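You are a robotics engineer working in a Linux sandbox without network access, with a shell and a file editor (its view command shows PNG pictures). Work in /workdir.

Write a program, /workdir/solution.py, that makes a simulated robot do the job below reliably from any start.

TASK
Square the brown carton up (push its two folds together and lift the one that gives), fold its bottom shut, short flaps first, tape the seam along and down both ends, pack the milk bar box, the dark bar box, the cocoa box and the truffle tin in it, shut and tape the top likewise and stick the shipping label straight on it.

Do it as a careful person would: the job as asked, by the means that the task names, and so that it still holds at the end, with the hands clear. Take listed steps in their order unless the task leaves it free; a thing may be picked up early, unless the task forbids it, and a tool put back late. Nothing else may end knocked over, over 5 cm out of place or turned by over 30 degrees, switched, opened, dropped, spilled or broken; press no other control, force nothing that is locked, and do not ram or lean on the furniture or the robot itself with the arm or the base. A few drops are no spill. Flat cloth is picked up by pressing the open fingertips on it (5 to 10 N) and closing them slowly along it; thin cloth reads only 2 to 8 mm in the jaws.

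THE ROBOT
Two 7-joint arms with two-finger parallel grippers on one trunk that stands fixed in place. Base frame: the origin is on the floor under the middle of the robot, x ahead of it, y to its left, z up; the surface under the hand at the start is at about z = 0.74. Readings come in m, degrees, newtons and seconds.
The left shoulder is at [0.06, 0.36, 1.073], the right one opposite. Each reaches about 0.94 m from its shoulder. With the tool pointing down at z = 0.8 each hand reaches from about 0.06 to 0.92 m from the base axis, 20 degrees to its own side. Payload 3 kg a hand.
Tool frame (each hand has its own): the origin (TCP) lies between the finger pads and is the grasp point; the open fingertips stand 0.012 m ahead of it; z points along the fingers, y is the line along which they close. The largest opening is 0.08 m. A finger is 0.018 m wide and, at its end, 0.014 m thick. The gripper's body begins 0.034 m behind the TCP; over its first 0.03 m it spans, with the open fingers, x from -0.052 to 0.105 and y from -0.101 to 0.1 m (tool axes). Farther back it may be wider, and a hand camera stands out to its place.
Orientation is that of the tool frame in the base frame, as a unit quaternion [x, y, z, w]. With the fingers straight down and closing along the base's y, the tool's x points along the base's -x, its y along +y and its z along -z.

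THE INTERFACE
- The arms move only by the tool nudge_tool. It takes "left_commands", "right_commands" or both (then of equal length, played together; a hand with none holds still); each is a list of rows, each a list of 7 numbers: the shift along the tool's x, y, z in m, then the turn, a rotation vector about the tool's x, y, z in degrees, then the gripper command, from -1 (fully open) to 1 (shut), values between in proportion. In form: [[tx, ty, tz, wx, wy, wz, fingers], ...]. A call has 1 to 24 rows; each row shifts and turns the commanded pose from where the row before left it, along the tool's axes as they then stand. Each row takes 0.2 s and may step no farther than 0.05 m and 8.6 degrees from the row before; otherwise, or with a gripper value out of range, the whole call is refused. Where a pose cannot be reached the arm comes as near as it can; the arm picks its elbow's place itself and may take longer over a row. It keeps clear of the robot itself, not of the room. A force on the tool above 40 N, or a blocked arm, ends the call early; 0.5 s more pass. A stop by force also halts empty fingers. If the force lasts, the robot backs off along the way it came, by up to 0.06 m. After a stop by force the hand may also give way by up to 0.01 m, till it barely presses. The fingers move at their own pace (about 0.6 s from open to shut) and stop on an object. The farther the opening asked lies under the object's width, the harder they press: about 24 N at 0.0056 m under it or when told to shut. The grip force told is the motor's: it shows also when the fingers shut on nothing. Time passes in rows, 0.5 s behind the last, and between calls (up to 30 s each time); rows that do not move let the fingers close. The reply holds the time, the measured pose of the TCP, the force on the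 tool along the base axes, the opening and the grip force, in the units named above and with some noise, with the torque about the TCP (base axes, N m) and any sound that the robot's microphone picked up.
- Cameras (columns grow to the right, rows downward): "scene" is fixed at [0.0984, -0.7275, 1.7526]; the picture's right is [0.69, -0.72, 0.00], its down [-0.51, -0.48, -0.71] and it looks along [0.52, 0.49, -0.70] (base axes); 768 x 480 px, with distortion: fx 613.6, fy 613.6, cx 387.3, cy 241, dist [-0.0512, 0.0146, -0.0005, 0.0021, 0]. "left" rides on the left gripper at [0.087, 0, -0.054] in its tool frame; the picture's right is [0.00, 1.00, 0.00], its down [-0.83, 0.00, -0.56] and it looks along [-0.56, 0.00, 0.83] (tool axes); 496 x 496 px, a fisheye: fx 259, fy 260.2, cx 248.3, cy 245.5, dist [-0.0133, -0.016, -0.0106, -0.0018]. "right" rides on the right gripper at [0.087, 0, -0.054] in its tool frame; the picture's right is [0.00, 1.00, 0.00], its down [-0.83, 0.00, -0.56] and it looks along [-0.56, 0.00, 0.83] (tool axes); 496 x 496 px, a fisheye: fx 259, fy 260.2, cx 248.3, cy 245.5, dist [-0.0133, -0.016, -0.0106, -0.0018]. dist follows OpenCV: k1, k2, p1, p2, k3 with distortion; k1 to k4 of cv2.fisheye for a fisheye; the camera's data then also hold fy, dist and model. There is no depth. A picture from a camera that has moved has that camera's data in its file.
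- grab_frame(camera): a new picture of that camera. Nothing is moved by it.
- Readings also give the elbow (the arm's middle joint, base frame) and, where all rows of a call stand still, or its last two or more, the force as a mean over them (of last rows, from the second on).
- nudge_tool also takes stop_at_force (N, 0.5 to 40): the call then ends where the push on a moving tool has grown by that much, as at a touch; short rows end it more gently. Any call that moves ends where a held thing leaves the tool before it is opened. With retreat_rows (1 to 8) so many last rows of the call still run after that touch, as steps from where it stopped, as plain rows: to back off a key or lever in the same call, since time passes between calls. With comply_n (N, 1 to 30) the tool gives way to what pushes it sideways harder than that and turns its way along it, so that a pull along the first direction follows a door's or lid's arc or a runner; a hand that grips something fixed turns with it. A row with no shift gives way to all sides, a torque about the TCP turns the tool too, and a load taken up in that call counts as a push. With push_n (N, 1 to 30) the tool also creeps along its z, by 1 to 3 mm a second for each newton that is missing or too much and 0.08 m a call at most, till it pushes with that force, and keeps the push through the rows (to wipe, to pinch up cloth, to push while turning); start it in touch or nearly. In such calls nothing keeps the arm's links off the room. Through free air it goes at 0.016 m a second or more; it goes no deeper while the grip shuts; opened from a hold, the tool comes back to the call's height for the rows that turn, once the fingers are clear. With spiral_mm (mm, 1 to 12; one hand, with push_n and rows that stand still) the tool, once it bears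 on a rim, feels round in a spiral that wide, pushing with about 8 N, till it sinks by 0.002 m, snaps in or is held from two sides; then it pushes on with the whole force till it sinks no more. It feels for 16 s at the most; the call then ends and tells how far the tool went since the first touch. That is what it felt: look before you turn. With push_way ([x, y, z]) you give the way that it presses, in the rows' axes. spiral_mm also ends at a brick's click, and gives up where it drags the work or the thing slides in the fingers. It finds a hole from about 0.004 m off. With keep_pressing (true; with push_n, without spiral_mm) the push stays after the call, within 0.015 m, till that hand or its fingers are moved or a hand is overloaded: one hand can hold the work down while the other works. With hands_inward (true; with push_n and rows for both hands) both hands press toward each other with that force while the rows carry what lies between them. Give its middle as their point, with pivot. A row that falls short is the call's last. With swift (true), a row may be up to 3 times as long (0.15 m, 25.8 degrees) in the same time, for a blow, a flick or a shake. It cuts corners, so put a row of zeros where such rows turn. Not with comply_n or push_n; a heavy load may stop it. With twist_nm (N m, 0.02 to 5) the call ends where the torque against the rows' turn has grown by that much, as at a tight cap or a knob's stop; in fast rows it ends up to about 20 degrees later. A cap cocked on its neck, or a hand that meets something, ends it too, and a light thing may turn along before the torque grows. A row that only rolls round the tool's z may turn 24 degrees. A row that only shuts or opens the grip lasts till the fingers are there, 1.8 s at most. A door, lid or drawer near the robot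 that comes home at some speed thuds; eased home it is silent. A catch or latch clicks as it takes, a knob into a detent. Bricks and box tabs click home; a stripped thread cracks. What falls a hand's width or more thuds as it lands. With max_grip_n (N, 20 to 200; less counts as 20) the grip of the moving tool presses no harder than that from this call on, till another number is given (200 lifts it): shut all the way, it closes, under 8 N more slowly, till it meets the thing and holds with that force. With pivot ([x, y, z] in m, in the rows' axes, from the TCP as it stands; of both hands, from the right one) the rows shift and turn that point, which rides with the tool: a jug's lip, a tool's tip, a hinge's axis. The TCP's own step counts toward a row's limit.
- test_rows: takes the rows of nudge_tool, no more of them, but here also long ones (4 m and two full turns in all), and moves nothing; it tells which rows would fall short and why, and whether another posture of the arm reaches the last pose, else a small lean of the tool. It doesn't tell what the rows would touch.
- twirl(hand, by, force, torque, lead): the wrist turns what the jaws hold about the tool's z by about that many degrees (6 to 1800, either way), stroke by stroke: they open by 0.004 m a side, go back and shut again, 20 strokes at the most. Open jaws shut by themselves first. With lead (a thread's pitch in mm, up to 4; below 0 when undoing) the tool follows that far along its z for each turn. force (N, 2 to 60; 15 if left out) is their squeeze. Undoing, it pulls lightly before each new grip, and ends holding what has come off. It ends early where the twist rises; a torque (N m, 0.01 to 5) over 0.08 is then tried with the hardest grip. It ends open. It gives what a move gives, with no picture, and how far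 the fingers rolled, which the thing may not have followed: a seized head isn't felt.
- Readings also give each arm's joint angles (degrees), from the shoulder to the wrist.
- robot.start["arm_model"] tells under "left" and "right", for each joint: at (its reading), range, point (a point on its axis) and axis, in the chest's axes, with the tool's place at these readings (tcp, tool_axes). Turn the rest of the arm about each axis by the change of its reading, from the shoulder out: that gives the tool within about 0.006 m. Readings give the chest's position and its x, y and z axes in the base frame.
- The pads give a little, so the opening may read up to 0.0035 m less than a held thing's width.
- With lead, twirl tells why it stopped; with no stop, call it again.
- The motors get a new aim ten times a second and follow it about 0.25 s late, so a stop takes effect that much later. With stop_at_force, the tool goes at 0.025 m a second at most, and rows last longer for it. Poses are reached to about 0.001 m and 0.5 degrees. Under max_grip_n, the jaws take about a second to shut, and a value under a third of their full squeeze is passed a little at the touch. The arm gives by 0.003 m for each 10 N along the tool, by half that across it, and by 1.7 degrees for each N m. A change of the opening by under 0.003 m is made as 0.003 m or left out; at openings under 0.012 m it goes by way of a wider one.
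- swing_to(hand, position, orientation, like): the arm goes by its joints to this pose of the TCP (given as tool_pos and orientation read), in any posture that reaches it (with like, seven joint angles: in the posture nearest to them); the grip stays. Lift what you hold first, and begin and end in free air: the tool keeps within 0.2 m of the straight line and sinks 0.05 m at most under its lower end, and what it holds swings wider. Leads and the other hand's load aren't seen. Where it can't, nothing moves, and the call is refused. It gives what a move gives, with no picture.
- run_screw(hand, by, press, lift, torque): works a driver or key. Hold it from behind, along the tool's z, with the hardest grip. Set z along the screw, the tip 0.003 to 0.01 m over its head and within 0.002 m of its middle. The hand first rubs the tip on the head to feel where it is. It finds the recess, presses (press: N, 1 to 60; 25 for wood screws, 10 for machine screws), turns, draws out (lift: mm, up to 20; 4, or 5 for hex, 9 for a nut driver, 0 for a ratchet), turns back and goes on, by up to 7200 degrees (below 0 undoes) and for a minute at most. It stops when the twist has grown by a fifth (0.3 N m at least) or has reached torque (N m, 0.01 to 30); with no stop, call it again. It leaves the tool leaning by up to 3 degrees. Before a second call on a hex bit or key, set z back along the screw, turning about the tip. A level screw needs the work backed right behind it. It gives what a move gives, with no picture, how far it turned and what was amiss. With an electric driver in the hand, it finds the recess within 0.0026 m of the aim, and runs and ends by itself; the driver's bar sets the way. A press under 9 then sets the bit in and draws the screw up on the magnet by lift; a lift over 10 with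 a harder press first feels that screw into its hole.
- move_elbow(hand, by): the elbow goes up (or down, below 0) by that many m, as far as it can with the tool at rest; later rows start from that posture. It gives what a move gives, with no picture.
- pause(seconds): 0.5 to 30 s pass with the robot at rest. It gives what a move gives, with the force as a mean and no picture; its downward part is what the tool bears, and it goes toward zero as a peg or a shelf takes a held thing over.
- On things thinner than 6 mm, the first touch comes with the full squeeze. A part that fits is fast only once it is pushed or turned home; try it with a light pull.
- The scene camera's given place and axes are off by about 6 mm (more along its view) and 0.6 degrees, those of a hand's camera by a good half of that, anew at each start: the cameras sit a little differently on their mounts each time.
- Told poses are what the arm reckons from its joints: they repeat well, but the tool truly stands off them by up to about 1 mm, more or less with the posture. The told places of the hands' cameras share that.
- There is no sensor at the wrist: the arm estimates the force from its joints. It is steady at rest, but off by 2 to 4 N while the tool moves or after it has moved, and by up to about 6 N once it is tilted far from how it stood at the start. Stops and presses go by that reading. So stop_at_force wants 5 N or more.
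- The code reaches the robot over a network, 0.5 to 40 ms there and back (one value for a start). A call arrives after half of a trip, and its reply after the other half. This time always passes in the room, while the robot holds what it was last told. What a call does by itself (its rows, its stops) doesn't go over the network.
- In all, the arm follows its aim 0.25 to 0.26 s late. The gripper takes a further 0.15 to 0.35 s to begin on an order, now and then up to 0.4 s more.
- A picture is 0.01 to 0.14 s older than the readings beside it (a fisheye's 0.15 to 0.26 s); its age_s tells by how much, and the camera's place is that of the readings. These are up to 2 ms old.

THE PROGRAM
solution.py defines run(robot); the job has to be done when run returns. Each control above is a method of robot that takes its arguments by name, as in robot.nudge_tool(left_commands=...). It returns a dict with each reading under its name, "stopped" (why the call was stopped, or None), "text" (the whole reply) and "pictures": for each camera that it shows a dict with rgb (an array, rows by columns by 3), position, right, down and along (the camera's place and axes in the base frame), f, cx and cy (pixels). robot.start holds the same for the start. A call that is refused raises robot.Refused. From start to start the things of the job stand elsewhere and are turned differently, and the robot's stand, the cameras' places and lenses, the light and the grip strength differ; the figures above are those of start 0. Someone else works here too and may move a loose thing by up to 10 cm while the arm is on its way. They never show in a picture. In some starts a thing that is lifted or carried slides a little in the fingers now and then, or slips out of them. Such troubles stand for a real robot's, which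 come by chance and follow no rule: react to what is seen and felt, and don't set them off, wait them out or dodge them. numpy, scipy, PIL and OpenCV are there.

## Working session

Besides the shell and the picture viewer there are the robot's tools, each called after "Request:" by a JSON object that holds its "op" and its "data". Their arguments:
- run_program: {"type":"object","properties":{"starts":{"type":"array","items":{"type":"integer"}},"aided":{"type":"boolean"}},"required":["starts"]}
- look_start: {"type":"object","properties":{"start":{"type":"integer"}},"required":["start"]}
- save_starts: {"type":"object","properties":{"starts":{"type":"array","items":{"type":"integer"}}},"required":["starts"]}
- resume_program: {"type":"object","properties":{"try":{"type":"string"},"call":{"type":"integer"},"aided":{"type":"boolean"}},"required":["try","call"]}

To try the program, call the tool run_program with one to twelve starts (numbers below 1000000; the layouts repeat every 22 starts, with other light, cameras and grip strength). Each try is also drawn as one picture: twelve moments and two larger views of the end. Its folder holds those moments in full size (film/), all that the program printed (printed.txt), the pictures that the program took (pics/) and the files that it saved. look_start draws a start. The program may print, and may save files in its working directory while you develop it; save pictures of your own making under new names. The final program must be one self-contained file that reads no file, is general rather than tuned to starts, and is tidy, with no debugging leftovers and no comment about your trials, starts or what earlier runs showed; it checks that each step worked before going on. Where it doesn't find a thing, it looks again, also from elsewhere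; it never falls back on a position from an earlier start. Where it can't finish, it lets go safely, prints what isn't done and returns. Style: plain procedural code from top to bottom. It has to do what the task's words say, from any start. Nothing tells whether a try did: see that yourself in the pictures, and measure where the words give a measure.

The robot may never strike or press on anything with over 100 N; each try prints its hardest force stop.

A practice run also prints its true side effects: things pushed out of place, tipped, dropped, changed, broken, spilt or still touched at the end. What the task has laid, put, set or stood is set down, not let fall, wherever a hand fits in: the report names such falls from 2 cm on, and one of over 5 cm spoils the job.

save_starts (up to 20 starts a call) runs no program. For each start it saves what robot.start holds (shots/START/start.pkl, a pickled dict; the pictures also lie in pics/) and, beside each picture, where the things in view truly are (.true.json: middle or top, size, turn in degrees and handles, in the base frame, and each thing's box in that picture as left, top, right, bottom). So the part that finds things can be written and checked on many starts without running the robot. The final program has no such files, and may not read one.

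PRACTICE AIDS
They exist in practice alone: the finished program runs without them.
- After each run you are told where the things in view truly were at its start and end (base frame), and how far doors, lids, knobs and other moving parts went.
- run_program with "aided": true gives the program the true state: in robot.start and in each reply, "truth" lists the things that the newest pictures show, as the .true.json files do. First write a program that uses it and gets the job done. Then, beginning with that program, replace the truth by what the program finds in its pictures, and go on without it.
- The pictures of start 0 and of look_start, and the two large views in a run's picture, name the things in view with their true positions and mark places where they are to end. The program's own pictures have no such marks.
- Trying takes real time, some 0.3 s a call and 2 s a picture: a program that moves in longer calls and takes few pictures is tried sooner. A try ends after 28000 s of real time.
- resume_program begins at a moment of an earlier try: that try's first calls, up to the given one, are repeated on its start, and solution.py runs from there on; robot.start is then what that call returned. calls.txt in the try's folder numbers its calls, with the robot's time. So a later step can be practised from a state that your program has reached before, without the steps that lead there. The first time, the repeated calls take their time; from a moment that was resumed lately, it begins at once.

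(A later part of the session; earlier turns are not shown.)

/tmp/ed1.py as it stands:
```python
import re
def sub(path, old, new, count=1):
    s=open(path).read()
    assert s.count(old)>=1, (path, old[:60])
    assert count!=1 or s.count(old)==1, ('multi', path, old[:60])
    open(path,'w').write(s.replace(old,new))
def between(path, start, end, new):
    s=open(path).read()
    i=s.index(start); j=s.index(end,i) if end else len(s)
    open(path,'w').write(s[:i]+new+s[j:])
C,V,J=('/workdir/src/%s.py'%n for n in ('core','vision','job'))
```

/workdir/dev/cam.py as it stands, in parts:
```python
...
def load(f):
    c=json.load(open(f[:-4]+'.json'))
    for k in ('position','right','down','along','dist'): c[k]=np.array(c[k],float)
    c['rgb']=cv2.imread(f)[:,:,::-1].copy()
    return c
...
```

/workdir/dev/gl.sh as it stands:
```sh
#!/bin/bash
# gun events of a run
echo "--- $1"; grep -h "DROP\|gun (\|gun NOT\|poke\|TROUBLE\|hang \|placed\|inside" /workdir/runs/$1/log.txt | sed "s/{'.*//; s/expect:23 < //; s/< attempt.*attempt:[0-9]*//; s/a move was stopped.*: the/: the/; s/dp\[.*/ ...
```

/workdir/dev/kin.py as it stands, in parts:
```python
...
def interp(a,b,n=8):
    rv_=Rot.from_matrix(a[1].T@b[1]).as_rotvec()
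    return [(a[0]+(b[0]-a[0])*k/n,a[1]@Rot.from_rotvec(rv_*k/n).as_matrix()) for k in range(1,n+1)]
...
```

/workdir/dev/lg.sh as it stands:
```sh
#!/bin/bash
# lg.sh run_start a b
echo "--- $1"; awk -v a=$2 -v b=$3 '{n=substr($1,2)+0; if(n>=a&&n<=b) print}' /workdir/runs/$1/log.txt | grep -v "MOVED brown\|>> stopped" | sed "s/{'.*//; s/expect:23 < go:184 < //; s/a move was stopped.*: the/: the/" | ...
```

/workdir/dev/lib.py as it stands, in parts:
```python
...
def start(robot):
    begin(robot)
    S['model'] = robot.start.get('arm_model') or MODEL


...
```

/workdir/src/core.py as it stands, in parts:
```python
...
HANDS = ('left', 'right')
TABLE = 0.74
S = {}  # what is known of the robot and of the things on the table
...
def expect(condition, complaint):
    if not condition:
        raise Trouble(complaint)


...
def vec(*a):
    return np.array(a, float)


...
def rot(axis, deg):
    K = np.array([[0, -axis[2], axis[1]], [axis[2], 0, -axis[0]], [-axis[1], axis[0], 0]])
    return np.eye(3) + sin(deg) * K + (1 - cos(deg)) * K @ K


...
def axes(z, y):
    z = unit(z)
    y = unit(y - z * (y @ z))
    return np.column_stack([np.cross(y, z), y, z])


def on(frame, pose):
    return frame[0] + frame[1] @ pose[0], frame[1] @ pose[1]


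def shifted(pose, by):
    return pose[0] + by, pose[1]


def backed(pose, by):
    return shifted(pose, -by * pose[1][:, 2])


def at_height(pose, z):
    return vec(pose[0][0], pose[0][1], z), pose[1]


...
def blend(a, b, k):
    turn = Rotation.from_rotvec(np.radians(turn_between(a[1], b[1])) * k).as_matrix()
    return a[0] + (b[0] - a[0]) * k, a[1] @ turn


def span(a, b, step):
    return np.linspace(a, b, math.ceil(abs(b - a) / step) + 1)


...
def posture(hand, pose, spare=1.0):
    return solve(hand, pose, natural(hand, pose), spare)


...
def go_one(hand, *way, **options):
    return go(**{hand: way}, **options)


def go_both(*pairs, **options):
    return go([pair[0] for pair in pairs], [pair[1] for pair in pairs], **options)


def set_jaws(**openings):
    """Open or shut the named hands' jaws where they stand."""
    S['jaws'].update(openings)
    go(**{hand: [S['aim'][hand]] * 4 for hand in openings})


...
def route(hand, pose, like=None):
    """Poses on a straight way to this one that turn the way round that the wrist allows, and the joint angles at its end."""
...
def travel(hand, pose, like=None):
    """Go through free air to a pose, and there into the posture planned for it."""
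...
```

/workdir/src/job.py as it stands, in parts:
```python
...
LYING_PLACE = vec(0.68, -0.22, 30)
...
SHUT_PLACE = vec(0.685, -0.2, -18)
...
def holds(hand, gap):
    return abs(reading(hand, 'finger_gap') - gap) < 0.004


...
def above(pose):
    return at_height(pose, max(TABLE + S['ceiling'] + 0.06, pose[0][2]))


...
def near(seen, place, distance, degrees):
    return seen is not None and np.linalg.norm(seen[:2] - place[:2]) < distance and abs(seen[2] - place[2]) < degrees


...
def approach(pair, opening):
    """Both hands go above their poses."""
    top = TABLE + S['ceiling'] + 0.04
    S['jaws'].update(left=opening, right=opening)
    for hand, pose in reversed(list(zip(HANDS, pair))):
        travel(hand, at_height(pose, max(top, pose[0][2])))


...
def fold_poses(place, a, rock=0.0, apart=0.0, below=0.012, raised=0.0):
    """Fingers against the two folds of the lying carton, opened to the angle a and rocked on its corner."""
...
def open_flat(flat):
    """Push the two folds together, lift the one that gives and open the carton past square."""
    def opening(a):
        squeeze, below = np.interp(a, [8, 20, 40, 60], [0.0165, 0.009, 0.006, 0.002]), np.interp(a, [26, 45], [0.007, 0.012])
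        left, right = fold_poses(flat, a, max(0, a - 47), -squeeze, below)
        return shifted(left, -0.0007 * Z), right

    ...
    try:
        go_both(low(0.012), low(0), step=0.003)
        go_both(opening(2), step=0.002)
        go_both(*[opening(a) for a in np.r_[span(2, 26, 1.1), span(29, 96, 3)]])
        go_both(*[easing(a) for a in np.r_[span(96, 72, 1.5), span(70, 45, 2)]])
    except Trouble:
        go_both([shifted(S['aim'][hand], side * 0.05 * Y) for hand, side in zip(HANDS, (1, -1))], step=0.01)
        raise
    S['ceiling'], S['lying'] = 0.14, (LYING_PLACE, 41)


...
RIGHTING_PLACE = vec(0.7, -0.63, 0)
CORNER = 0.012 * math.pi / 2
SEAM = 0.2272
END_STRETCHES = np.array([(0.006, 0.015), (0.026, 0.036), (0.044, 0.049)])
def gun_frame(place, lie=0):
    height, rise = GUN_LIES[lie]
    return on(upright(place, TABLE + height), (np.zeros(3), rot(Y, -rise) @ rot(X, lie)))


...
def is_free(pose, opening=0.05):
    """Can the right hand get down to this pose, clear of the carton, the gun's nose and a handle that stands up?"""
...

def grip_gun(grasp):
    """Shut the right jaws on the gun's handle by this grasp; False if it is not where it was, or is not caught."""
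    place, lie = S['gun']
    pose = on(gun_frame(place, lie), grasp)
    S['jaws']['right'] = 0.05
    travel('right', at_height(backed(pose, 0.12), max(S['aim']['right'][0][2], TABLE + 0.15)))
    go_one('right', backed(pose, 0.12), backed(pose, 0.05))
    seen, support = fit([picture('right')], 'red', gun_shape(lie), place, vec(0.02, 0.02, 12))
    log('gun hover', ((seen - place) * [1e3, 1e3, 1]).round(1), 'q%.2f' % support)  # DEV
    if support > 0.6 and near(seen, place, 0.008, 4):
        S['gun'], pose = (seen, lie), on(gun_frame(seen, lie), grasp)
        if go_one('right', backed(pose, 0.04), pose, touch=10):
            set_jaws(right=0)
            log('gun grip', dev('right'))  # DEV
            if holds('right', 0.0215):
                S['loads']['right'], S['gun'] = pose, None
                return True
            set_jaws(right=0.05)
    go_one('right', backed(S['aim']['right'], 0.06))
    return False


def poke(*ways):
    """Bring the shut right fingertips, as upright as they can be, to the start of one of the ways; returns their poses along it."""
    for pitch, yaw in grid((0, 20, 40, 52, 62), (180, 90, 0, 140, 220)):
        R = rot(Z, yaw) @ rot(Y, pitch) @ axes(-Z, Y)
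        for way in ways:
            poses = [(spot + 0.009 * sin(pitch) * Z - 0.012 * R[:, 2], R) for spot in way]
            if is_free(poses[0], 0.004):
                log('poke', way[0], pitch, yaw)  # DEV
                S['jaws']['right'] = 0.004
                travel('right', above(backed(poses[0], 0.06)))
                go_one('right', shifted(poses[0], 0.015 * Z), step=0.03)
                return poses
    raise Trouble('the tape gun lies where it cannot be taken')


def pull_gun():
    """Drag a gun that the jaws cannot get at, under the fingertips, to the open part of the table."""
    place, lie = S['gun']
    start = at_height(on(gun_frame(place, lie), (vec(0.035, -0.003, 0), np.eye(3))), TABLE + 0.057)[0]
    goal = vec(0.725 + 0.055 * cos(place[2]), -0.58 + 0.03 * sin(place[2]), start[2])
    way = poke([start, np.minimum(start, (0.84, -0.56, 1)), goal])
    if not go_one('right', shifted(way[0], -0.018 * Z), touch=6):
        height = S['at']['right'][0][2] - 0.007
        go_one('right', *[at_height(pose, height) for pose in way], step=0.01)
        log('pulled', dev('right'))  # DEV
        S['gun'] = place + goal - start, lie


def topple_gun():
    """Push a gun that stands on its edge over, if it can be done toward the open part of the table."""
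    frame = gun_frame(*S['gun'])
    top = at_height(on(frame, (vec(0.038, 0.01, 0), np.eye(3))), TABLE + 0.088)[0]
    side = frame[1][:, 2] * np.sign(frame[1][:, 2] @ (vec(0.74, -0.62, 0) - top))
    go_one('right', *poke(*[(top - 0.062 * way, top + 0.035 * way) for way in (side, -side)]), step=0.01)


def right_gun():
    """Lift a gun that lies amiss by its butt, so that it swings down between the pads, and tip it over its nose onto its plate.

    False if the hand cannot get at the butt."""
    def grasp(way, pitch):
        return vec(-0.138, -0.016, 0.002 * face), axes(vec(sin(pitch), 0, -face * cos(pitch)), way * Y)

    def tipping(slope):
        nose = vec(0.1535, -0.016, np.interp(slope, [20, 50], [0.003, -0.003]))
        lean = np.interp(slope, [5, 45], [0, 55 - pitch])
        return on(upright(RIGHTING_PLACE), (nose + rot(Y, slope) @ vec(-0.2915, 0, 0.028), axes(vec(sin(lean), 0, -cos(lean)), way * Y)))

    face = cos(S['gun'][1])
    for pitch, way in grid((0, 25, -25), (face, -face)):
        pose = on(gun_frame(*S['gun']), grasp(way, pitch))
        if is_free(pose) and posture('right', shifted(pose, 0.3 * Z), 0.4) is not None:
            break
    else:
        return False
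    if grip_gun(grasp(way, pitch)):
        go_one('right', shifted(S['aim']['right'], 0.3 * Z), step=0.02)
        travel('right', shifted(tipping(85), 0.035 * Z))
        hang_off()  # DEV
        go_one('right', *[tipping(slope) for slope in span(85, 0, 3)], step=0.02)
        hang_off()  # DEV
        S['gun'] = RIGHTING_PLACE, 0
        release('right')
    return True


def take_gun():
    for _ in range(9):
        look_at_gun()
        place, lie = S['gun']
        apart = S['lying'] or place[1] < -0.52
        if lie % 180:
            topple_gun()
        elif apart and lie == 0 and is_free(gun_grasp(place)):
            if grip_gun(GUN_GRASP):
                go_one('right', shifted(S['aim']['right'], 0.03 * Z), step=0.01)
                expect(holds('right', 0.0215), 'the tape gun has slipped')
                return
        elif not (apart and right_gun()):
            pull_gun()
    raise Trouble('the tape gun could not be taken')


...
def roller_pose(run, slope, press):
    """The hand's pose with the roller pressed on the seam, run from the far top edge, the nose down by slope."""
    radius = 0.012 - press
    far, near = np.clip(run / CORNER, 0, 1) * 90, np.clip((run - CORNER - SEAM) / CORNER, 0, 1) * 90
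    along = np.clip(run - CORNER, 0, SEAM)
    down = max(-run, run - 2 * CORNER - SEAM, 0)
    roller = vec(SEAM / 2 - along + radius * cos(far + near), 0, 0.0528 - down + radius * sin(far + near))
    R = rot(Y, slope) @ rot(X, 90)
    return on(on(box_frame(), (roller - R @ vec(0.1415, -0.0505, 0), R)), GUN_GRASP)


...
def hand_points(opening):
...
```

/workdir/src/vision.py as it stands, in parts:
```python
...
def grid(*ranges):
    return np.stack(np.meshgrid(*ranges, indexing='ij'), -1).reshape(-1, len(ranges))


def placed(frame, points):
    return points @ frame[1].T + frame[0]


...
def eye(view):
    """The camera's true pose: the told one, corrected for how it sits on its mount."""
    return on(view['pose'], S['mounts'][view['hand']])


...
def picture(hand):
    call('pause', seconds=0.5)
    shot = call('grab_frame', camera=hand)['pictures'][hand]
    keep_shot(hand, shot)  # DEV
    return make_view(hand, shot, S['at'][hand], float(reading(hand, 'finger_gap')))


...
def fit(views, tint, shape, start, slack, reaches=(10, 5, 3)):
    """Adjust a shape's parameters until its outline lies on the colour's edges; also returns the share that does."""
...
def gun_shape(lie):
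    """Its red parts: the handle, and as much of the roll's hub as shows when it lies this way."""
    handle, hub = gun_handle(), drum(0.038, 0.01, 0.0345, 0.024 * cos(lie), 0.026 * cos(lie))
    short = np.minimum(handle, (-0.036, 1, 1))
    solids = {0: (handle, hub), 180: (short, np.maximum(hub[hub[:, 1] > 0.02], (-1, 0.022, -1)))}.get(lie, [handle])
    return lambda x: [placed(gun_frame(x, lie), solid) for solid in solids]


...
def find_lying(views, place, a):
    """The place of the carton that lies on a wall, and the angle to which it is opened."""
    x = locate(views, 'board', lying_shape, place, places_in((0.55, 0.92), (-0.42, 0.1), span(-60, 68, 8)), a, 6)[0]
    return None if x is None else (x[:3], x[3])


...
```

```bash
cd /workdir; cat > /tmp/e54.py <<'E'
exec(open('/tmp/ed1.py').read())
between(J,"    def opening(a):","    S['ceiling'], S['lying'] = 0.14",'''    def folds(*where, place=flat, **how):
        return [shifted(pose, up * Z) for pose, up in zip(fold_poses(place, *where, **how), ups)]

    def opening(a):
        squeeze, below = np.interp(a, [8, 20, 40, 60], [0.0165, 0.009, 0.006, 0.002]), np.interp(a, [26, 45], [0.007, 0.012])
        return folds(a, max(0, a - 47), -squeeze, below)

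    def easing(a):
        return folds(a, max(0, a - 49), np.interp(a, [45, 56], [0.015, -0.002]), raised=np.interp(a, [66, 72], [0.001, 0.003]),
                     place=flat + (LYING_PLACE - flat) * min((96 - a) / 24, 1))

    approach(fold_poses(flat, 0, apart=0.012, raised=0.1), 0.08)
    go_both(fold_poses(flat, 0, apart=0.012, raised=0.035))
    seen = find_lying([picture(hand) for hand in HANDS], *S['lying'])
    expect(seen and near(seen[0], flat, 0.01, 3), 'the flat carton is not where it was')
    go_both(fold_poses(flat, 0, apart=0.012, raised=0.01), step=0.01)
    go_both(fold_poses(flat, 0, apart=0.012, raised=-0.003), step=0.003)
    ups = [S['at'][hand][0][2] - TABLE - 0.013 + gap for hand, gap in zip(HANDS, (0.0005, 0.001))]  # felt on the table
    log('felt', np.array(ups) * 1e3, dev('left'), dev('right'))  # DEV
    expect(max(ups) < 0.004, 'the fingers do not get down beside the folds')
    S['ceiling'] = 0.27
    try:
        go_both(folds(0, apart=0.012, raised=0.0005), folds(0), step=0.003)
        go_both(opening(2), step=0.002)
        go_both(*[opening(a) for a in np.r_[span(2, 26, 1.1), span(29, 96, 3)]])
        go_both(*[easing(a) for a in np.r_[span(96, 72, 1.5), span(70, 45, 2)]])
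    except Trouble:
        go_both([shifted(S['aim'][hand], side * 0.05 * Y + 0.002 * Z) for hand, side in zip(HANDS, (1, -1))], step=0.01)
        raise
''')
between(J,"def grip_gun","def poke",'''def get_over(pose):
    """The right hand goes over a pose, above the carton's height or as near to that as it reaches."""
    tops = [blend(above(pose), pose, k) for k in span(0, 1, 0.1)]
    travel('right', next((top for top in tops if posture('right', top, 0.4) is not None), pose))


def grip_gun(grasp, thickness=0.0215):
    """Shut the right jaws on the gun by this grasp; False if it is not where it was, or is not caught."""
    place, lie = S['gun']
    pose = on(gun_frame(place, lie), grasp)
    S['jaws']['right'] = thickness + 0.0285
    get_over(backed(pose, 0.12))
    go_one('right', backed(pose, 0.12), backed(pose, 0.05))
    seen, support = fit([picture('right')], 'red', gun_shape(lie), place, vec(0.02, 0.02, 12))
    log('gun hover', ((seen - place) * [1e3, 1e3, 1]).round(1), 'q%.2f' % support)  # DEV
    if support > (0.3 if lie % 180 else 0.6) and near(seen, place, 0.015, 8):
        pose = on(gun_frame(seen, lie), grasp)
        if go_one('right', backed(pose, 0.04), pose, touch=10):
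            set_jaws(right=0)
            log('gun grip', dev('right'))  # DEV
            if holds('right', thickness):
                S['loads']['right'], S['gun'] = pose, None
                return True
            set_jaws(right=thickness + 0.0285)
    go_one('right', backed(S['aim']['right'], 0.06))
    return False


''')
sub(J,"                travel('right', above(backed(poses[0], 0.06)))\n","                get_over(backed(poses[0], 0.06))\n")
between(J,"def topple_gun","def right_gun",'''def push_gun():
    """Push a gun that stands on its edge sideways, if it can be done toward the open part of the table."""
    frame = gun_frame(*S['gun'])
    top = placed(frame, HUB) + 0.03 * Z
    side = frame[1][:, 2] * np.sign(frame[1][:, 2] @ (vec(0.74, -0.62, 0) - top))
    go_one('right', *poke(*[(top - 0.062 * way, top + 0.045 * way) for way in (side, -side)]), step=0.01)


def tip_gun():
    """Carry a gun that stands on its edge, by its roll, to the open part of the table and tip it onto its plate.

    False if the hand cannot get at the roll."""
    def tipped(angle):
        frame = gun_frame(RIGHTING_PLACE + yaw * Z, lie)
        foot = at_height(on(frame, (HUB - 0.027 * Z, np.eye(3))), TABLE)[0]
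        R = rot(np.cross(frame[1][:, 2], Z), angle)
        return on((foot + R @ (frame[0] - foot), R @ frame[1]), grasp)

    place, lie = S['gun']
    down = -gun_frame(place, lie)[1][2]
    for pitch, yaw, way in grid((0, 20, -20, 40, -40, 58, -58), (0, 45, -45, 90, -90, 180), (1, -1)):
        z = rot(Z, pitch) @ down
        grasp = HUB - 0.04 * z, axes(z, way * Z)
        if (all(posture('right', pose, 0.6) is not None for pose in (tipped(0), backed(tipped(45), 0.06), tipped(45)))
                and placed(tipped(45), hand_points(0.08))[:, 2].min() > TABLE + 0.005
                and is_free(on(gun_frame(place, lie), grasp), 0.08)):
            break
    else:
        return False
    log('tip', pitch, yaw, way)  # DEV
    if grip_gun(grasp, 0.0515):
        go_one('right', shifted(S['aim']['right'], 0.02 * Z), step=0.01)
        go_one('right', *route('right', shifted(tipped(0), 0.02 * Z))[0], step=0.03, turn=6)
        go_one('right', *[shifted(tipped(angle), 0.001 * Z) for angle in span(0, 45, 5)], step=0.01)
        set_jaws(right=0.08)
        del S['loads']['right']
        go_one('right', backed(S['aim']['right'], 0.06), step=0.02)
    return True


''')
sub(J,"""        if lie % 180:
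            topple_gun()
""","""        if lie % 180:
            if not tip_gun():
                push_gun()
""")
sub(J,"CORNER = 0.012 * math.pi / 2\n","HUB = vec(0.038, 0.01, 0)\nCORNER = 0.012 * math.pi / 2\n")
sub(J,"start = at_height(on(gun_frame(place, lie), (vec(0.035, -0.003, 0), np.eye(3))), TABLE + 0.057)[0]","start = vec(*placed(gun_frame(place, lie), vec(0.035, -0.003, 0))[:2], TABLE + 0.057)")
sub(J,"""        foot = at_height(on(frame, (HUB - 0.027 * Z, np.eye(3))), TABLE)[0]
""","""        foot = vec(*placed(frame, HUB - 0.027 * Z)[:2], TABLE)
""")
E
python3 /tmp/e54.py; cat > /tmp/t55.py <<'E'
exec(open('/workdir/dev/vt.py').read())
m=pickle.load(open('/workdir/shots/11/start.pkl','rb'))['arm_model']
S['model']={h:{k:np.array(v) for k,v in m[h].items()} for h in HANDS}; S['chest']=vec(0,0,1.073)
S.update(lying=None,box=dict(place=SHUT_PLACE,floored=False),goods={},label=vec(.9,.1,0),ceiling=.26)
class Done(Exception): pass
res=[]
def log(*a):
    res.append(a); raise Done
for lie in (-90,90,270):
  for y in (-0.45,-0.65):
    for x in (0.65,0.78,0.9):
        o=[]
        for yaw in range(0,360,45):
            S['gun']=vec(x,y,yaw),lie
            try: tip_gun(); o.append('-')
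            except Done: o.append('%d/%d'%res[-1][1:3]); continue
            try: push_gun()
            except Done: o[-1]='push'
            except Trouble: pass
        print(lie,x,y,' '.join('%8s'%s for s in o))
# direction check
R=gun_frame((0,0,0),-90)[1]; print(rot(np.cross(R[:,2],Z),90)@R[:,2])
E
time python3 /tmp/t55.py
```

```text
-90 0.65 -0.45    -20/0    -20/0    -20/0    -20/0    -20/0    -20/0    -20/0    -20/0
-90 0.78 -0.45    -20/0    -20/0    -20/0    -20/0     push    -20/0    -20/0    -20/0
-90 0.9 -0.45  -40/-45  -40/-45     push     push     push     push     push  -40/-45
-90 0.65 -0.65    -20/0    -20/0    -20/0    -20/0    -20/0    -20/0    -20/0    -20/0
-90 0.78 -0.65    -20/0    -20/0     push     push     push     push    -20/0    -20/0
-90 0.9 -0.65     push     push     push     push        -     push     push     push
90 0.65 -0.45      0/0      0/0      0/0      0/0      0/0      0/0      0/0      0/0
90 0.78 -0.45      0/0      0/0      0/0      0/0      0/0      0/0      0/0      0/0
90 0.9 -0.45     20/0     40/0     push   -20/45   -20/45   -20/45     push     40/0
90 0.65 -0.65      0/0      0/0      0/0      0/0      0/0      0/0      0/0      0/0
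90 0.78 -0.65     20/0      0/0      0/0      0/0      0/0      0/0      0/0     20/0
90 0.9 -0.65     40/0     push     push   -20/45   -20/45     push     push     40/0
270 0.65 -0.45   20/-45   20/-45   20/-45   20/-45   20/-45   20/-45   20/-45   20/-45
270 0.78 -0.45     push     push   20/-45   20/-45   20/-45   20/-45   20/-45     push
270 0.9 -0.45        -     push     push   20/-45   20/-45   20/-45     push     push
270 0.65 -0.65   20/-45   20/-45   20/-45   20/-45   20/-45   20/-45   20/-45     push
270 0.78 -0.65     push     push   20/-45   20/-45   20/-45   20/-45     push     push
270 0.9 -0.65        -     push     push   20/-45   20/-45     push     push        -
[-0.  0.  1.]
real	1m1.335s
user	1m0.743s
sys	0m0.089s
```

```bash
cd /workdir; cat > /tmp/e55.py <<'E'
exec(open('/tmp/ed1.py').read())
between(J,"def tip_gun","def right_gun",'''def tip_gun():
    """Take a gun that stands on its edge by its roll, roller or handle, slide it to the open part of the table and tip it onto its plate.

    False if the hand cannot get at it."""
    def tipped(yaw, angle):
        frame = gun_frame(RIGHTING_PLACE + yaw * Z, lie)
        foot, R = vec(*placed(frame, HUB - 0.027 * Z)[:2], TABLE), rot(np.cross(frame[1][:, 2], Z), angle)
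        return on((foot + R @ (frame[0] - foot) + 0.002 * Z, R @ frame[1]), grasp)

    def works(yaw):
        return (placed(tipped(yaw, 45), hand_points(0.08))[:, 2].min() > TABLE + 0.005
                and all(posture('right', pose, 0.6) is not None for pose in (tipped(yaw, 45), backed(tipped(yaw, 45), 0.06), tipped(yaw, 0))))

    frame, lie = gun_frame(*S['gun']), S['gun'][1]
    for pitch, way, part in grid((0, 20, -20, 40, -40, 58, -58), (1, -1), range(3)):
        z = rot(Z, pitch) @ -frame[1][2]
        spot, thickness = [(HUB - 0.04 * z, 0.0515), (ROLLER, 0.0515), (vec(-0.11, -0.016, 0), 0.0335)][part]
        grasp = spot, axes(z, way * Z)
        yaw = next(filter(works, (0, 45, -45, 90, -90, 180)), None) if is_free(on(frame, grasp), thickness + 0.0285) else None
        if yaw is not None:
            break
    else:
        return False
    log('tip', pitch, yaw, part, way)  # DEV
    if grip_gun(grasp, thickness):
        go_one('right', *route('right', tipped(yaw, 0))[0], step=0.02, turn=5)
        go_one('right', *[tipped(yaw, angle) for angle in span(0, 45, 5)], step=0.01)
        set_jaws(right=0.08)
        del S['loads']['right']
        go_one('right', backed(S['aim']['right'], 0.06), step=0.02)
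    return True


''')
sub(J,"HUB = vec(0.038, 0.01, 0)\n","HUB, ROLLER = vec(0.038, 0.01, 0), vec(0.1415, -0.0505, 0)\n")
sub(J,"roller - R @ vec(0.1415, -0.0505, 0)","roller - R @ ROLLER")
E
python3 /tmp/e55.py; sed -i "s#'%d/%d'%res\[-1\]\[1:3\]#'%d/%d/%d'%res[-1][1:4]#; s/%8s/%9s/" /tmp/t55.py; time python3 /tmp/t55.py
```

```text
-90 0.65 -0.45   0/-45/1   -20/0/0   -20/0/0   0/-45/1   0/-45/1   0/-45/1   0/-45/1   0/-45/1
-90 0.78 -0.45   -20/0/0   -20/0/0   -20/0/0   -20/0/0   0/-45/1   0/-45/1   0/-45/1   -20/0/0
-90 0.9 -0.45 -40/-45/0 -40/-45/0      push   0/-45/1   0/-45/1   0/-45/1      push -40/-45/0
-90 0.65 -0.65   0/-45/1   0/-45/1   0/-45/1   0/-45/1   0/-45/1   0/-45/1   0/-45/1   0/-45/1
-90 0.78 -0.65   -20/0/0   -20/0/0   0/-45/1   0/-45/1   0/-45/1   0/-45/1   -20/0/0   -20/0/0
-90 0.9 -0.65      push      push      push   0/-45/1   0/-45/1      push      push      push
90 0.65 -0.45     0/0/0     0/0/0     0/0/0     0/0/0     0/0/0     0/0/0     0/0/0     0/0/0
90 0.78 -0.45     0/0/0     0/0/0     0/0/0     0/0/0     0/0/0     0/0/0     0/0/0     0/0/0
90 0.9 -0.45    20/0/0  40/-45/0      push -20/180/0 -20/180/0 -20/180/0      push  40/-45/0
90 0.65 -0.65     0/0/0     0/0/0     0/0/0     0/0/0     0/0/0     0/0/0     0/0/0     0/0/0
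90 0.78 -0.65    20/0/0     0/0/0     0/0/0     0/0/0     0/0/0     0/0/0     0/0/0    20/0/0
90 0.9 -0.65  40/-45/0      push      push -20/180/0 -20/180/0      push      push  40/-45/0
270 0.65 -0.45  20/-45/0  20/-45/0  20/-45/0  20/-45/0  20/-45/0  20/-45/0  20/-45/0  20/-45/0
270 0.78 -0.45  20/-45/2  20/-45/2  20/-45/0  20/-45/0  20/-45/0  20/-45/0  20/-45/0  20/-45/2
270 0.9 -0.45         -      push      push  20/-45/0  20/-45/0  20/-45/0      push      push
270 0.65 -0.65  20/-45/0  20/-45/0  20/-45/0  20/-45/0  20/-45/0  20/-45/0  20/-45/0  20/-45/2
270 0.78 -0.65      push  20/-45/2  20/-45/0  20/-45/0  20/-45/0  20/-45/0  20/-45/2      push
270 0.9 -0.65         -      push      push  20/-45/0  20/-45/0      push      push         -
[-0.  0.  1.]
real	0m12.630s
user	0m12.550s
sys	0m0.111s
```

```bash
cd /workdir; sed -i 's/for pitch, way, part in grid((0, 20, -20, 40, -40, 58, -58), (1, -1), range(3)):/for part, pitch, way in grid(range(3), (0, 20, -20, 40, -40, 58, -58), (1, -1)):/' src/job.py; sed -i 's/GUN_DROPS, ROWS, OVER = .*/GUN_DROPS, ROWS, OVER = (10, 0), (8, 22), 0.7/' src/x8.py; sed -i 's/DROP\\|/DROP\\|tip \\|gun grip\\|/' dev/gl.sh; python3 src/mk.py vision 13 x8.py; python3 src/dry.py 3 | tail -2; dev/gl.sh 084_start40 150 70 | grep "placed\|inside\|DROP left"
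```

```text
The carton is packed, taped and labelled.
cpu 3.8
#486 placed milk bar box 0 0.2 
#491 inside milk bar box ['0.171', '0.000', '0.022', '0.000'] [0.674, -0.217, 0.765] 0
#516 placed dark bar box 0 0.2 
#517 DROP left [ 0.599 -0.137  0.802] [-0.388 -0.062 -0.92 ]
#541 inside dark bar box ['0.172', '0.100', '0.014', '0.000'] [0.577, -0.144, 0.765] 0
#565 DROP left [ 0.644 -0.163  0.865] [-0.1   -0.14  -0.985]
#580 inside cocoa box ['0.160', '0.102', '0.199', '0.000'] [0.634, -0.174, 0.762] 0
#602 DROP left [ 0.635 -0.171  0.904] [-0.172 -0.26  -0.95 ]
#617 inside truffle tin ['0.149', '0.101', '0.114', '0.109'] [0.645, -0.168, 0.798] 0
```

Request:
{"op": "run_program", "data": {"starts": [22,23,25], "aided": true}}

```text
start 22: the program ran to its end; ended at 1422 s after 872 calls; force stops 0; side effects: pk cocoa was dropped, not set down; pk tin was dropped, not set down; cocoa box was let fall 9 cm into its place; truffle tin was let fall 15 cm into its place; picture: runs/086_start22/film.png
truly, at the start (base frame, m): milk bar box middle [0.729, 0.124, 0.758], turned 82.0 degrees; brown carton inside top [0.685, -0.125, 0.818], turned -90.0 degrees; dark bar box middle [0.736, 0.031, 0.758], turned -175.0 degrees; cocoa box middle [0.746, 0.288, 0.758], turned -2.0 degrees; truffle tin middle [0.588, 0.124, 0.758], turned 180.0 degrees; shipping label middle [0.88, 0.1, 0.815], turned -90.0 degrees; brown carton back bottom flap middle [0.641, -0.275, 0.751], turned to 0.0 degrees (shut 90.0, open 0.0); brown carton right bottom flap middle [0.645, -0.31, 0.744], turned to -0.0 degrees (shut 90.0, open 0.0); brown carton front bottom flap middle [0.641, -0.125, 0.742], turned to 0.0 degrees (shut 90.0, open 0.0); brown carton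 left bottom flap middle [0.645, -0.09, 0.748], turned to 0.0 degrees (shut 90.0, open 0.0); brown carton back wall middle [0.73, -0.275, 0.751], turned to 178.0 degrees (shut 90.0, open 0.0); brown carton right wall middle [0.73, -0.31, 0.744], turned to 2.0 degrees (shut 90.0, open 0.0); brown carton left wall middle [0.73, -0.09, 0.748], turned to 2.0 degrees (shut 90.0, open 0.0); brown carton back top flap middle [0.819, -0.275, 0.751], turned to 0.0 degrees (shut 90.0, open 0.0); brown carton right top flap middle [0.815, -0.31, 0.744], turned to -0.0 degrees (shut 90.0, open 0.0); brown carton front top flap middle [0.819, -0.125, 0.742], turned to 0.0 degrees (shut 90.0, open 0.0)
truly, at the end (base frame, m): brown carton middle [0.595, -0.231, 0.792], turned 142.0 degrees; milk bar box middle [0.672, -0.218, 0.765], turned 51.0 degrees; brown carton inside top [0.642, -0.17, 0.748], turned 142.0 degrees; dark bar box middle [0.577, -0.144, 0.765], turned 58.0 degrees; cocoa box middle [0.631, -0.175, 0.763], turned -135.0 degrees; truffle tin middle [0.644, -0.171, 0.799], turned -27.0 degrees; shipping label middle [0.88, 0.1, 0.815], turned -90.0 degrees; brown carton right top flap middle [0.528, -0.084, 0.866], turned to -45.1 degrees (shut 90.0, open 0.0); brown carton front top flap middle [0.58, -0.25, 0.873], turned to -39.0 degrees (shut 90.0, open 0.0); brown carton back top flap middle [0.695, -0.09, 0.876], turned to -29.1 degrees (shut 90.0, open 0.0); brown carton right wall middle [0.551, -0.1, 0.792], turned to 87.5 degrees (shut 90.0, open 0.0); brown carton left top flap middle [0.75, -0.251, 0.866], turned to -44.3 degrees (shut 90.0, open 0.0); brown carton back wall middle [0.683, -0.105, 0.792], turned to 92.5 degrees (shut 90.0, open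 0.0); brown carton right bottom flap middle [0.582, -0.122, 0.745], turned to 89.7 degrees (shut 90.0, open 0.0); brown carton left wall middle [0.728, -0.236, 0.792], turned to 87.5 degrees (shut 90.0, open 0.0); brown carton front bottom flap middle [0.618, -0.201, 0.742], turned to 90.0 degrees (shut 90.0, open 0.0)
truly, parts that move: brown carton back bottom flap turns from 90 (shut) to 0 (open) degrees: 0 at the start, -61.7 to 90.3 on the way, 90 at the end; brown carton right bottom flap turns from 90 (shut) to 0 (open) degrees: -0 at the start, -0 to 130.7 on the way, 89.7 at the end; brown carton front bottom flap turns from 90 (shut) to 0 (open) degrees: 0 at the start, -61.8 to 90.3 on the way, 90 at the end; brown carton left bottom flap turns from 90 (shut) to 0 (open) degrees: 0 at the start, -1 to 124.7 on the way, 89.7 at the end; brown carton back wall turns from 90 (shut) to 0 (open) degrees: 178 at the start, 45.7 to 178 on the way, 92.5 at the end; brown carton right wall turns from 90 (shut) to 0 (open) degrees: 2 at the start, 2 to 134.3 on the way, 87.5 at the end; brown carton left wall turns from 90 (shut) to 0 (open) degrees: 2 at the start, 2 to 134.3 on the way, 87.5 at the end; brown carton back top flap turns from 90 (shut) to 0 (open) degrees: 0 at the start, -61.6 to 5.3 on the way, -29.1 at the end
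tape_seam: dropped on purpose
tape_seam: dropped on purpose
tape_seam: dropped on purpose
tape_seam: dropped on purpose
tape_seam: dropped on purpose
tape_seam: dropped on purpose
tape_seam: dropped on purpose
tape_seam: a move was stopped: stopped in row 3 (right hand): the held thing left the tool; the commanded pose is now the measured one
tape_seam: dropped on purpose
tape_seam: dropped on purpose
tape_seam: dropped on purpose
pack: dropped on purpose
pack: dropped on purpose
pack: dropped on purpose
The carton is packed, taped and labelled.

start 23: the program crashed; ended at 611 s after 386 calls; force stops 0; side effects: pk gun is still touched; picture: runs/086_start23/film.png
truly, at the start (base frame, m): brown carton middle [0.734, -0.224, 0.742], turned -109.0 degrees; milk bar box middle [0.628, 0.01, 0.758], turned 97.0 degrees; brown carton inside top [0.691, -0.209, 0.818], turned -109.0 degrees; dark bar box middle [0.613, 0.116, 0.758], turned 171.0 degrees; cocoa box middle [0.632, 0.203, 0.758], turned -17.0 degrees; truffle tin middle [0.75, 0.242, 0.758], turned -70.0 degrees; shipping label middle [0.832, 0.075, 0.815], turned -92.0 degrees; label feeder middle [0.858, 0.074, 0.777], turned -92.0 degrees; brown carton back bottom flap middle [0.6, -0.336, 0.751], turned to 0.0 degrees (shut 90.0, open 0.0); brown carton front bottom flap middle [0.65, -0.194, 0.742], turned to 0.0 degrees (shut 90.0, open 0.0); brown carton left bottom flap middle [0.665, -0.163, 0.748], turned to 0.0 degrees (shut 90.0, open 0.0); brown carton right bottom flap middle [0.592, -0.37, 0.744], turned to -0.0 degrees (shut 90.0, open 0.0); brown carton back wall middle [0.684, -0.365, 0.751], turned to 178.0 degrees (shut 90.0, open 0.0); brown carton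 left wall middle [0.745, -0.191, 0.748], turned to 2.0 degrees (shut 90.0, open 0.0); brown carton right wall middle [0.672, -0.399, 0.744], turned to 2.0 degrees (shut 90.0, open 0.0); brown carton back top flap middle [0.767, -0.395, 0.751], turned to 0.0 degrees (shut 90.0, open 0.0)
truly, at the end (base frame, m): brown carton middle [0.659, -0.271, 0.866], turned -19.0 degrees; milk bar box middle [0.628, 0.316, 0.758], turned 97.0 degrees; dark bar box middle [0.613, 0.116, 0.758], turned 171.0 degrees; cocoa box middle [0.632, 0.203, 0.758], turned -17.0 degrees; truffle tin middle [0.75, 0.242, 0.758], turned -70.0 degrees; shipping label middle [0.832, 0.075, 0.815], turned -92.0 degrees; red tape gun middle [0.761, -0.589, 0.907], turned -21.0 degrees; brown carton left bottom flap middle [0.614, -0.175, 0.915], turned to 87.4 degrees (shut 90.0, open 0.0); brown carton back bottom flap middle [0.7, -0.153, 0.942], turned to 50.0 degrees (shut 90.0, open 0.0); brown carton left wall middle [0.578, -0.162, 0.866], turned to 89.1 degrees (shut 90.0, open 0.0); brown carton front bottom flap middle [0.668, -0.244, 0.944], turned to 46.3 degrees (shut 90.0, open 0.0); brown carton back wall middle [0.71, -0.125, 0.866], turned to 90.9 degrees (shut 90.0, open 0.0); brown carton right bottom flap middle [0.754, -0.221, 0.915], turned to 87.6 degrees (shut 90.0, open 0.0); brown carton right wall middle [0.79, -0.233, 0.866], turned to 89.1 degrees (shut 90.0, open 0.0); brown carton left top flap middle [0.578, -0.162, 0.782], turned to -0.1 degrees (shut 90.0, open 0.0); brown carton front top flap middle [0.659, -0.27, 0.778], turned to 1.4 degrees (shut 90.0, open 0.0)
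truly, parts that move: brown carton back bottom flap turns from 90 (shut) to 0 (open) degrees: 0 at the start, -61.5 to 87.1 on the way, 50 at the end; brown carton front bottom flap turns from 90 (shut) to 0 (open) degrees: 0 at the start, -61.7 to 85.9 on the way, 46.3 at the end; brown carton left bottom flap turns from 90 (shut) to 0 (open) degrees: 0 at the start, 0 to 124 on the way, 87.4 at the end; brown carton right bottom flap turns from 90 (shut) to 0 (open) degrees: -0 at the start, -0 to 129.8 on the way, 87.6 at the end; brown carton back wall turns from 90 (shut) to 0 (open) degrees: 178 at the start, 45 to 178 on the way, 90.9 at the end; brown carton left wall turns from 90 (shut) to 0 (open) degrees: 2 at the start, 2 to 135 on the way, 89.1 at the end; brown carton right wall turns from 90 (shut) to 0 (open) degrees: 2 at the start, 2 to 135 on the way, 89.1 at the end; brown carton back top flap turns from 90 (shut) to 0 (open) degrees: 0 at the start, -0.3 to 6.1 on the way, 1.9 at the end
tape_seam: dropped on purpose
tape_seam: dropped on purpose
tape_seam: dropped on purpose
tape_seam: dropped on purpose
tape_seam: dropped on purpose
tape_seam: dropped on purpose
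tape_seam: a move was stopped: stopped in row 3 (right hand): the held thing left the tool; the commanded pose is now the measured one
tape_seam: dropped on purpose
Traceback (most recent call last):
  File "solution.py", line 1903, in run
    if not attempt(*step):
           ~~~~~~~^^^^^^^
  File "solution.py", line 2048, in attempt
    let_go()
    ~~~~~~^^
  File "solution.py", line 1856, in let_go
    go_one(hand, shifted(pose, 0.06 * Z), step=0.02)
    ~~~~~~^^^^^^^^^^^^^^^^^^^^^^^^^^^^^^^^^^^^^^^^^^
  File "solution.py", line 194, in go_one
    return go(**{hand: way}, **options)
  File "solution.py", line 184, in go
    expect(touch and 'as was asked' in reply['stopped'], 'a move was stopped: %s' % reply['stopped'])
    ~~~~~~^^^^^^^^^^^^^^^^^^^^^^^^^^^^^^^^^^^^^^^^^^^^^^^^^^^^^^^^^^^^^^^^^^^^^^^^^^^^^^^^^^^^^^^^^^^
  File "solution.py", line 23, in expect
    raise Trouble(complaint)
<run_path>.Trouble: a move was stopped: stopped in row 3 (right hand): the held thing left the tool; the commanded pose is now the measured one

start 25: the program ran to its end; ended at 1545 s after 995 calls; force stops 0; side effects: pk cocoa was dropped, not set down; cocoa box was let fall 14 cm into its place; picture: runs/086_start25/film.png
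truly, at the start (base frame, m): brown carton middle [0.738, -0.21, 0.742], turned -83.0 degrees; milk bar box middle [0.61, 0.017, 0.758], turned 29.0 degrees; brown carton inside top [0.694, -0.216, 0.818], turned -83.0 degrees; dark bar box middle [0.746, -0.005, 0.758], turned 20.0 degrees; cocoa box middle [0.723, 0.105, 0.758], turned -116.0 degrees; truffle tin middle [0.61, 0.19, 0.758], turned 12.0 degrees; shipping label middle [0.869, 0.136, 0.815], turned -94.0 degrees; brown carton left bottom flap middle [0.649, -0.186, 0.748], turned to 0.0 degrees (shut 90.0, open 0.0); brown carton front bottom flap middle [0.65, -0.222, 0.742], turned to 0.0 degrees (shut 90.0, open 0.0); brown carton left wall middle [0.734, -0.176, 0.748], turned to 2.0 degrees (shut 90.0, open 0.0); brown carton back bottom flap middle [0.669, -0.37, 0.751], turned to 0.0 degrees (shut 90.0, open 0.0); brown carton right bottom flap middle [0.677, -0.405, 0.744], turned to -0.0 degrees (shut 90.0, open 0.0); brown carton back wall middle [0.757, -0.359, 0.751], turned to 178.0 degrees (shut 90.0, open 0.0); brown carton left top flap middle [0.818, -0.165, 0.748], turned to 0.0 degrees (shut 90.0, open 0.0); brown carton right wall middle [0.762, -0.394, 0.744], turned to 2.0 degrees (shut 90.0, open 0.0); brown carton front top flap middle [0.826, -0.199, 0.742], turned to 0.0 degrees (shut 90.0, open 0.0)
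truly, at the end (base frame, m): brown carton middle [0.6, -0.231, 0.792], turned 143.0 degrees; milk bar box middle [0.678, -0.217, 0.765], turned 52.0 degrees; brown carton inside top [0.646, -0.169, 0.748], turned 143.0 degrees; dark bar box middle [0.583, -0.143, 0.765], turned -121.0 degrees; cocoa box middle [0.638, -0.178, 0.762], turned 57.0 degrees; truffle tin middle [0.641, -0.174, 0.798], turned -128.0 degrees; shipping label middle [0.869, 0.136, 0.815], turned -94.0 degrees; brown carton right top flap middle [0.533, -0.085, 0.867], turned to -43.7 degrees (shut 90.0, open 0.0); brown carton front top flap middle [0.585, -0.25, 0.873], turned to -39.0 degrees (shut 90.0, open 0.0); brown carton back top flap middle [0.699, -0.09, 0.876], turned to -29.2 degrees (shut 90.0, open 0.0); brown carton right wall middle [0.555, -0.1, 0.792], turned to 87.5 degrees (shut 90.0, open 0.0); brown carton left top flap middle [0.755, -0.25, 0.867], turned to -44.1 degrees (shut 90.0, open 0.0); brown carton back wall middle [0.687, -0.104, 0.792], turned to 92.5 degrees (shut 90.0, open 0.0); brown carton right bottom flap middle [0.586, -0.122, 0.745], turned to 89.8 degrees (shut 90.0, open 0.0); brown carton left wall middle [0.733, -0.235, 0.792], turned to 87.5 degrees (shut 90.0, open 0.0); brown carton front bottom flap middle [0.623, -0.2, 0.742], turned to 90.1 degrees (shut 90.0, open 0.0)
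truly, parts that move: brown carton left bottom flap turns from 90 (shut) to 0 (open) degrees: 0 at the start, 0 to 122.5 on the way, 89.7 at the end; brown carton front bottom flap turns from 90 (shut) to 0 (open) degrees: 0 at the start, -61.5 to 90.3 on the way, 90.1 at the end; brown carton left wall turns from 90 (shut) to 0 (open) degrees: 2 at the start, 2 to 134.3 on the way, 87.5 at the end; brown carton back bottom flap turns from 90 (shut) to 0 (open) degrees: 0 at the start, -61.9 to 90.3 on the way, 90 at the end; brown carton right bottom flap turns from 90 (shut) to 0 (open) degrees: -0 at the start, -0 to 129.4 on the way, 89.8 at the end; brown carton back wall turns from 90 (shut) to 0 (open) degrees: 178 at the start, 45.7 to 178 on the way, 92.5 at the end; brown carton left top flap turns from 90 (shut) to 0 (open) degrees: 0 at the start, -89.1 to 0 on the way, -44.1 at the end; brown carton right wall turns from 90 (shut) to 0 (open) degrees: 2 at the start, 2 to 134.3 on the way, 87.5 at the end
make_room: a move was stopped: stopped in row 3 (left hand): the held thing left the tool; the commanded pose is now the measured one
tape_seam: dropped on purpose
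tape_seam: a move was stopped: stopped in row 3 (right hand): the held thing left the tool; the commanded pose is now the measured one
tape_seam: dropped on purpose
tape_seam: a move was stopped: stopped in row 3 (right hand): the held thing left the tool; the commanded pose is now the measured one
tape_seam: a move was stopped: stopped in row 12 (right hand): the held thing left the tool; the commanded pose is now the measured one
tape_seam: dropped on purpose
tape_seam: dropped on purpose
tape_seam: dropped on purpose
tape_seam: dropped on purpose
tape_seam: dropped on purpose
tape_seam: dropped on purpose
tape_seam: dropped on purpose
tape_seam: dropped on purpose
tape_seam: the tape gun does not lie where it should
pack: a move was stopped: stopped in row 4 (left hand): the held thing left the tool; the commanded pose is now the measured one
pack: dropped on purpose
pack: dropped on purpose
pack: a move was stopped: stopped in row 19 (left hand): the held thing left the tool; the commanded pose is now the measured one
The carton is packed, taped and labelled.
```

```bash
cd /workdir; dev/gl.sh 086_start25 140 200 | grep -v "lie 0$\|gun grip\|DROP right\|NOT SEEN\|hang" ; dev/gl.sh 086_start22 140 200 | grep -v "lie 0$\|gun grip\|DROP right\|NOT SEEN\|hang\|placed\|inside";  dev/gl.sh 086_start23 140 200 | grep -v "lie 0$\|gun grip\|DROP right\|NOT SEEN\|hang"; grep -h felt runs/086*/log.txt | cut -c1-140
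```

```text
--- 086_start25
#74 TROUBLE go:184 < go_one:194 < set_down:796 < move_good:1664 < <genexpr>:1696 < make_room:1696 < attempt:1877 : the held thing left the t
#245 TROUBLE go:184 < go_one:194 < let_go:1856 < attempt:1875 : the held thing left the tool; the commanded pose is now the measured one
#310 TROUBLE go:184 < go_one:194 < right_gun:1247 < take_gun:1270 < tape_seam:1394 < attempt:1877 : the held thing left the tool; the comman
#325 gun (0.790 -0.615 8) e(1.8 -0.6 -0.0) q0.81 lie -90
#325 tip -20 0 0 1
#387 gun (0.795 -0.485 -101) e(5.5 -1.1 3.4) q0.65 lie -90
#419 gun (0.795 -0.508 -83) e(-0.3 1.1 -0.3) q0.81 lie 180
#419 poke [ 0.802 -0.542  0.797] 0 180
#429 gun (0.727 -0.569 -84) e(-0.1 0.5 -0.7) q0.88 lie 180
#548 gun (0.908 -0.548 -101) e(0.3 0.9 -0.8) q0.95 lie 180
#548 poke [ 0.905 -0.583  0.797] 40 180
#558 gun (0.722 -0.570 -102) e(0.4 0.6 -0.6) q0.86 lie 180
#602 gun (0.732 -0.540 -114) e(0.1 -0.0 0.6) q0.85 lie -90
#689 TROUBLE lay_gun:1288 < tape_seam:1397 < attempt:1877 the tape gun does not lie where it should
#798 placed milk bar box 0 4.6 
#803 inside milk bar box ['0.168', '0.000', '0.006', '0.000'] [0.678, -0.217, 0.765] 0
#823 TROUBLE go:184 < go_one:194 < take_good:1646 < pack:1756 < attempt:1877 : the held thing left the tool; the commanded pose is now the m
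#837 inside dark bar box ['0.166', '0.000', '0.008', '0.000'] [0.744, 0.22, 0.758] 0
#861 placed dark bar box 0 -0.8 
#862 DROP left [ 0.604 -0.14   0.801] [-0.391 -0.067 -0.918]
#886 inside dark bar box ['0.165', '0.106', '0.009', '0.000'] [0.583, -0.143, 0.765] 0
#910 DROP left [ 0.65  -0.159  0.921] [-0.18  -0.282 -0.942]
#925 inside cocoa box ['0.161', '0.106', '0.189', '0.000'] [0.638, -0.178, 0.762] 0
#945 TROUBLE go:184 < go_one:194 < travel:226 < stow:1721 < pack:1757 < attempt:1877 : the held thing left the tool; the commanded pose is n
#959 inside truffle tin ['0.161', '0.106', '0.195', '0.000'] [0.668, 0.152, 0.758] 0
#982 placed truffle tin 0 -0.5 
#987 inside truffle tin ['0.148', '0.104', '0.084', '0.108'] [0.641, -0.174, 0.798] 0
--- 086_start22
#310 gun (0.668 -0.531 -61) e(0.7 1.8 -0.8) q0.86 lie 180
#378 gun (0.908 -0.521 -61) e(1.5 3.1 -0.9) q0.76 lie 180
#378 poke [ 0.928 -0.55   0.797] 40 180
#388 gun (0.734 -0.568 -61) e(0.4 2.8 -0.9) q0.97 lie 180
#419 TROUBLE go:184 < go_one:194 < let_go:1856 < attempt:1875 : the held thing left the tool; the commanded pose is now the measured one
#461 gun (0.894 -0.466 -41) e(1.3 1.0 -1.0) q0.94 lie 180
#461 poke [ 0.923 -0.487  0.797] 40 180
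#472 gun (0.736 -0.573 -41) e(1.3 1.6 -0.5) q0.97 lie 180
#516 gun (0.732 -0.487 -74) e(2.9 1.8 1.3) q0.83 lie -90
#516 tip -20 0 0 1
#763 DROP left [ 0.601 -0.139  0.801] [-0.387 -0.065 -0.92 ]
#812 DROP left [ 0.643 -0.164  0.865] [-0.098 -0.138 -0.986]
#849 DROP left [ 0.634 -0.174  0.957] [-0.129 -0.24  -0.962]
--- 086_start23
#232 gun (0.750 -0.483 -94) e(3.5 1.0 2.0) q0.75 lie -90
#232 tip -20 0 0 1
#319 gun (0.729 -0.557 -102) e(0.9 0.6 -0.3) q0.84 lie 180
#351 TROUBLE go:184 < go_one:194 < let_go:1856 < attempt:1875 : the held thing left the tool; the commanded pose is now the measured one
#114 felt [0.4 0.8] dp[0.1 0.3 2.9] dr[-0.1 -0.1  0.3] F[0 0 2] g79.8/0 dp[0.8 0.8 2.8] dr[-0.  -0.   0.2] F[-2  0  6] g79.8/0
#94 felt [-0.1  0.8] dp[ 0.3 -0.3  2.4] dr[-0.3 -0.   0.1] F[-1  1  5] g79.8/0 dp[ 0.6 -1.   2.8] dr[-0.1 -0.1 -0.4] F[0 2 6] g79.8/0
#143 felt [-0.4  0.3] dp[ 0.1 -0.1  2.1] dr[ 0.   0.  -0.3] F[0 1 5] g80.0/0 dp[0.  0.4 2.3] dr[ 0.2  0.  -0. ] F[-3  1  5] g80.0/0
```

```bash
cd /workdir; dev/lg.sh 086_start25 668 730 200 | grep -v "KB=\|gun off" | cut -c1-170; grep "#690" runs/086_start25/log.txt | sed 's/.*red t/red t/' | cut -c1-100
```

```text
--- 086_start25
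#675 >> heard: snap
#675 cut 50.0 heard: snap 6 6 6 4 4 4 4 4 4 4 6 6 6 6 6 2 2 4
#689 gun (0.839 -0.591 -4) e(-2.1 -1.2 0.4) q0.92 lie 0
#689 TROUBLE expect:23 < lay_gun:1288 < tape_seam:1397 < attempt:1877 the tape gun does not lie where it should
#689 dp[ 0.  -0.1  0. ] dr[ 0.2  0.  -0.1] F[ 0  1 -2] g60.5/0 [-52 -25  42 136  19  64 -20] dp[ 0.  -0.1  0.2] dr[0. 0. 0.] F[ 0  0 -2] g38.0/0 [-12  40  -9  62   1  88 
#694 swing left [ 0.536 -0.055  1.159] [-20  19  70  97 -21  69   9] [40  7  0 98  0 66 -4]
#700 box (0.683 -0.201 -17) e(-0.5 0.1 0.4) q0.82 a88 [84 81 38 86] true a88 [90, 90, 90, 90]
#704 gun (0.839 -0.591 -4) e(-1.9 -1.2 0.5) q0.94 lie 0
#708 gun hover [ 2.9 -0.6 -0.3] q0.95
#710 gun grip dp[ 0.3  0.4 -0.1] dr[-0.  -0.2 -0.1] F[ 0  0 -1] g22.0/32
#720 gun (0.801 -0.590 -4) e(-1.9 -1.3 0.2) q0.97 lie 0
#728 box (0.683 -0.201 -17) e(-0.7 -0.2 0.5) q0.87 a88 [91 86 89 86] true a88 [90, 90, 90, 90]
#730 === step 7 turning the carton over t=1136
red t': ([0.841, -0.59, 0.769], -4.0, 0)}
```

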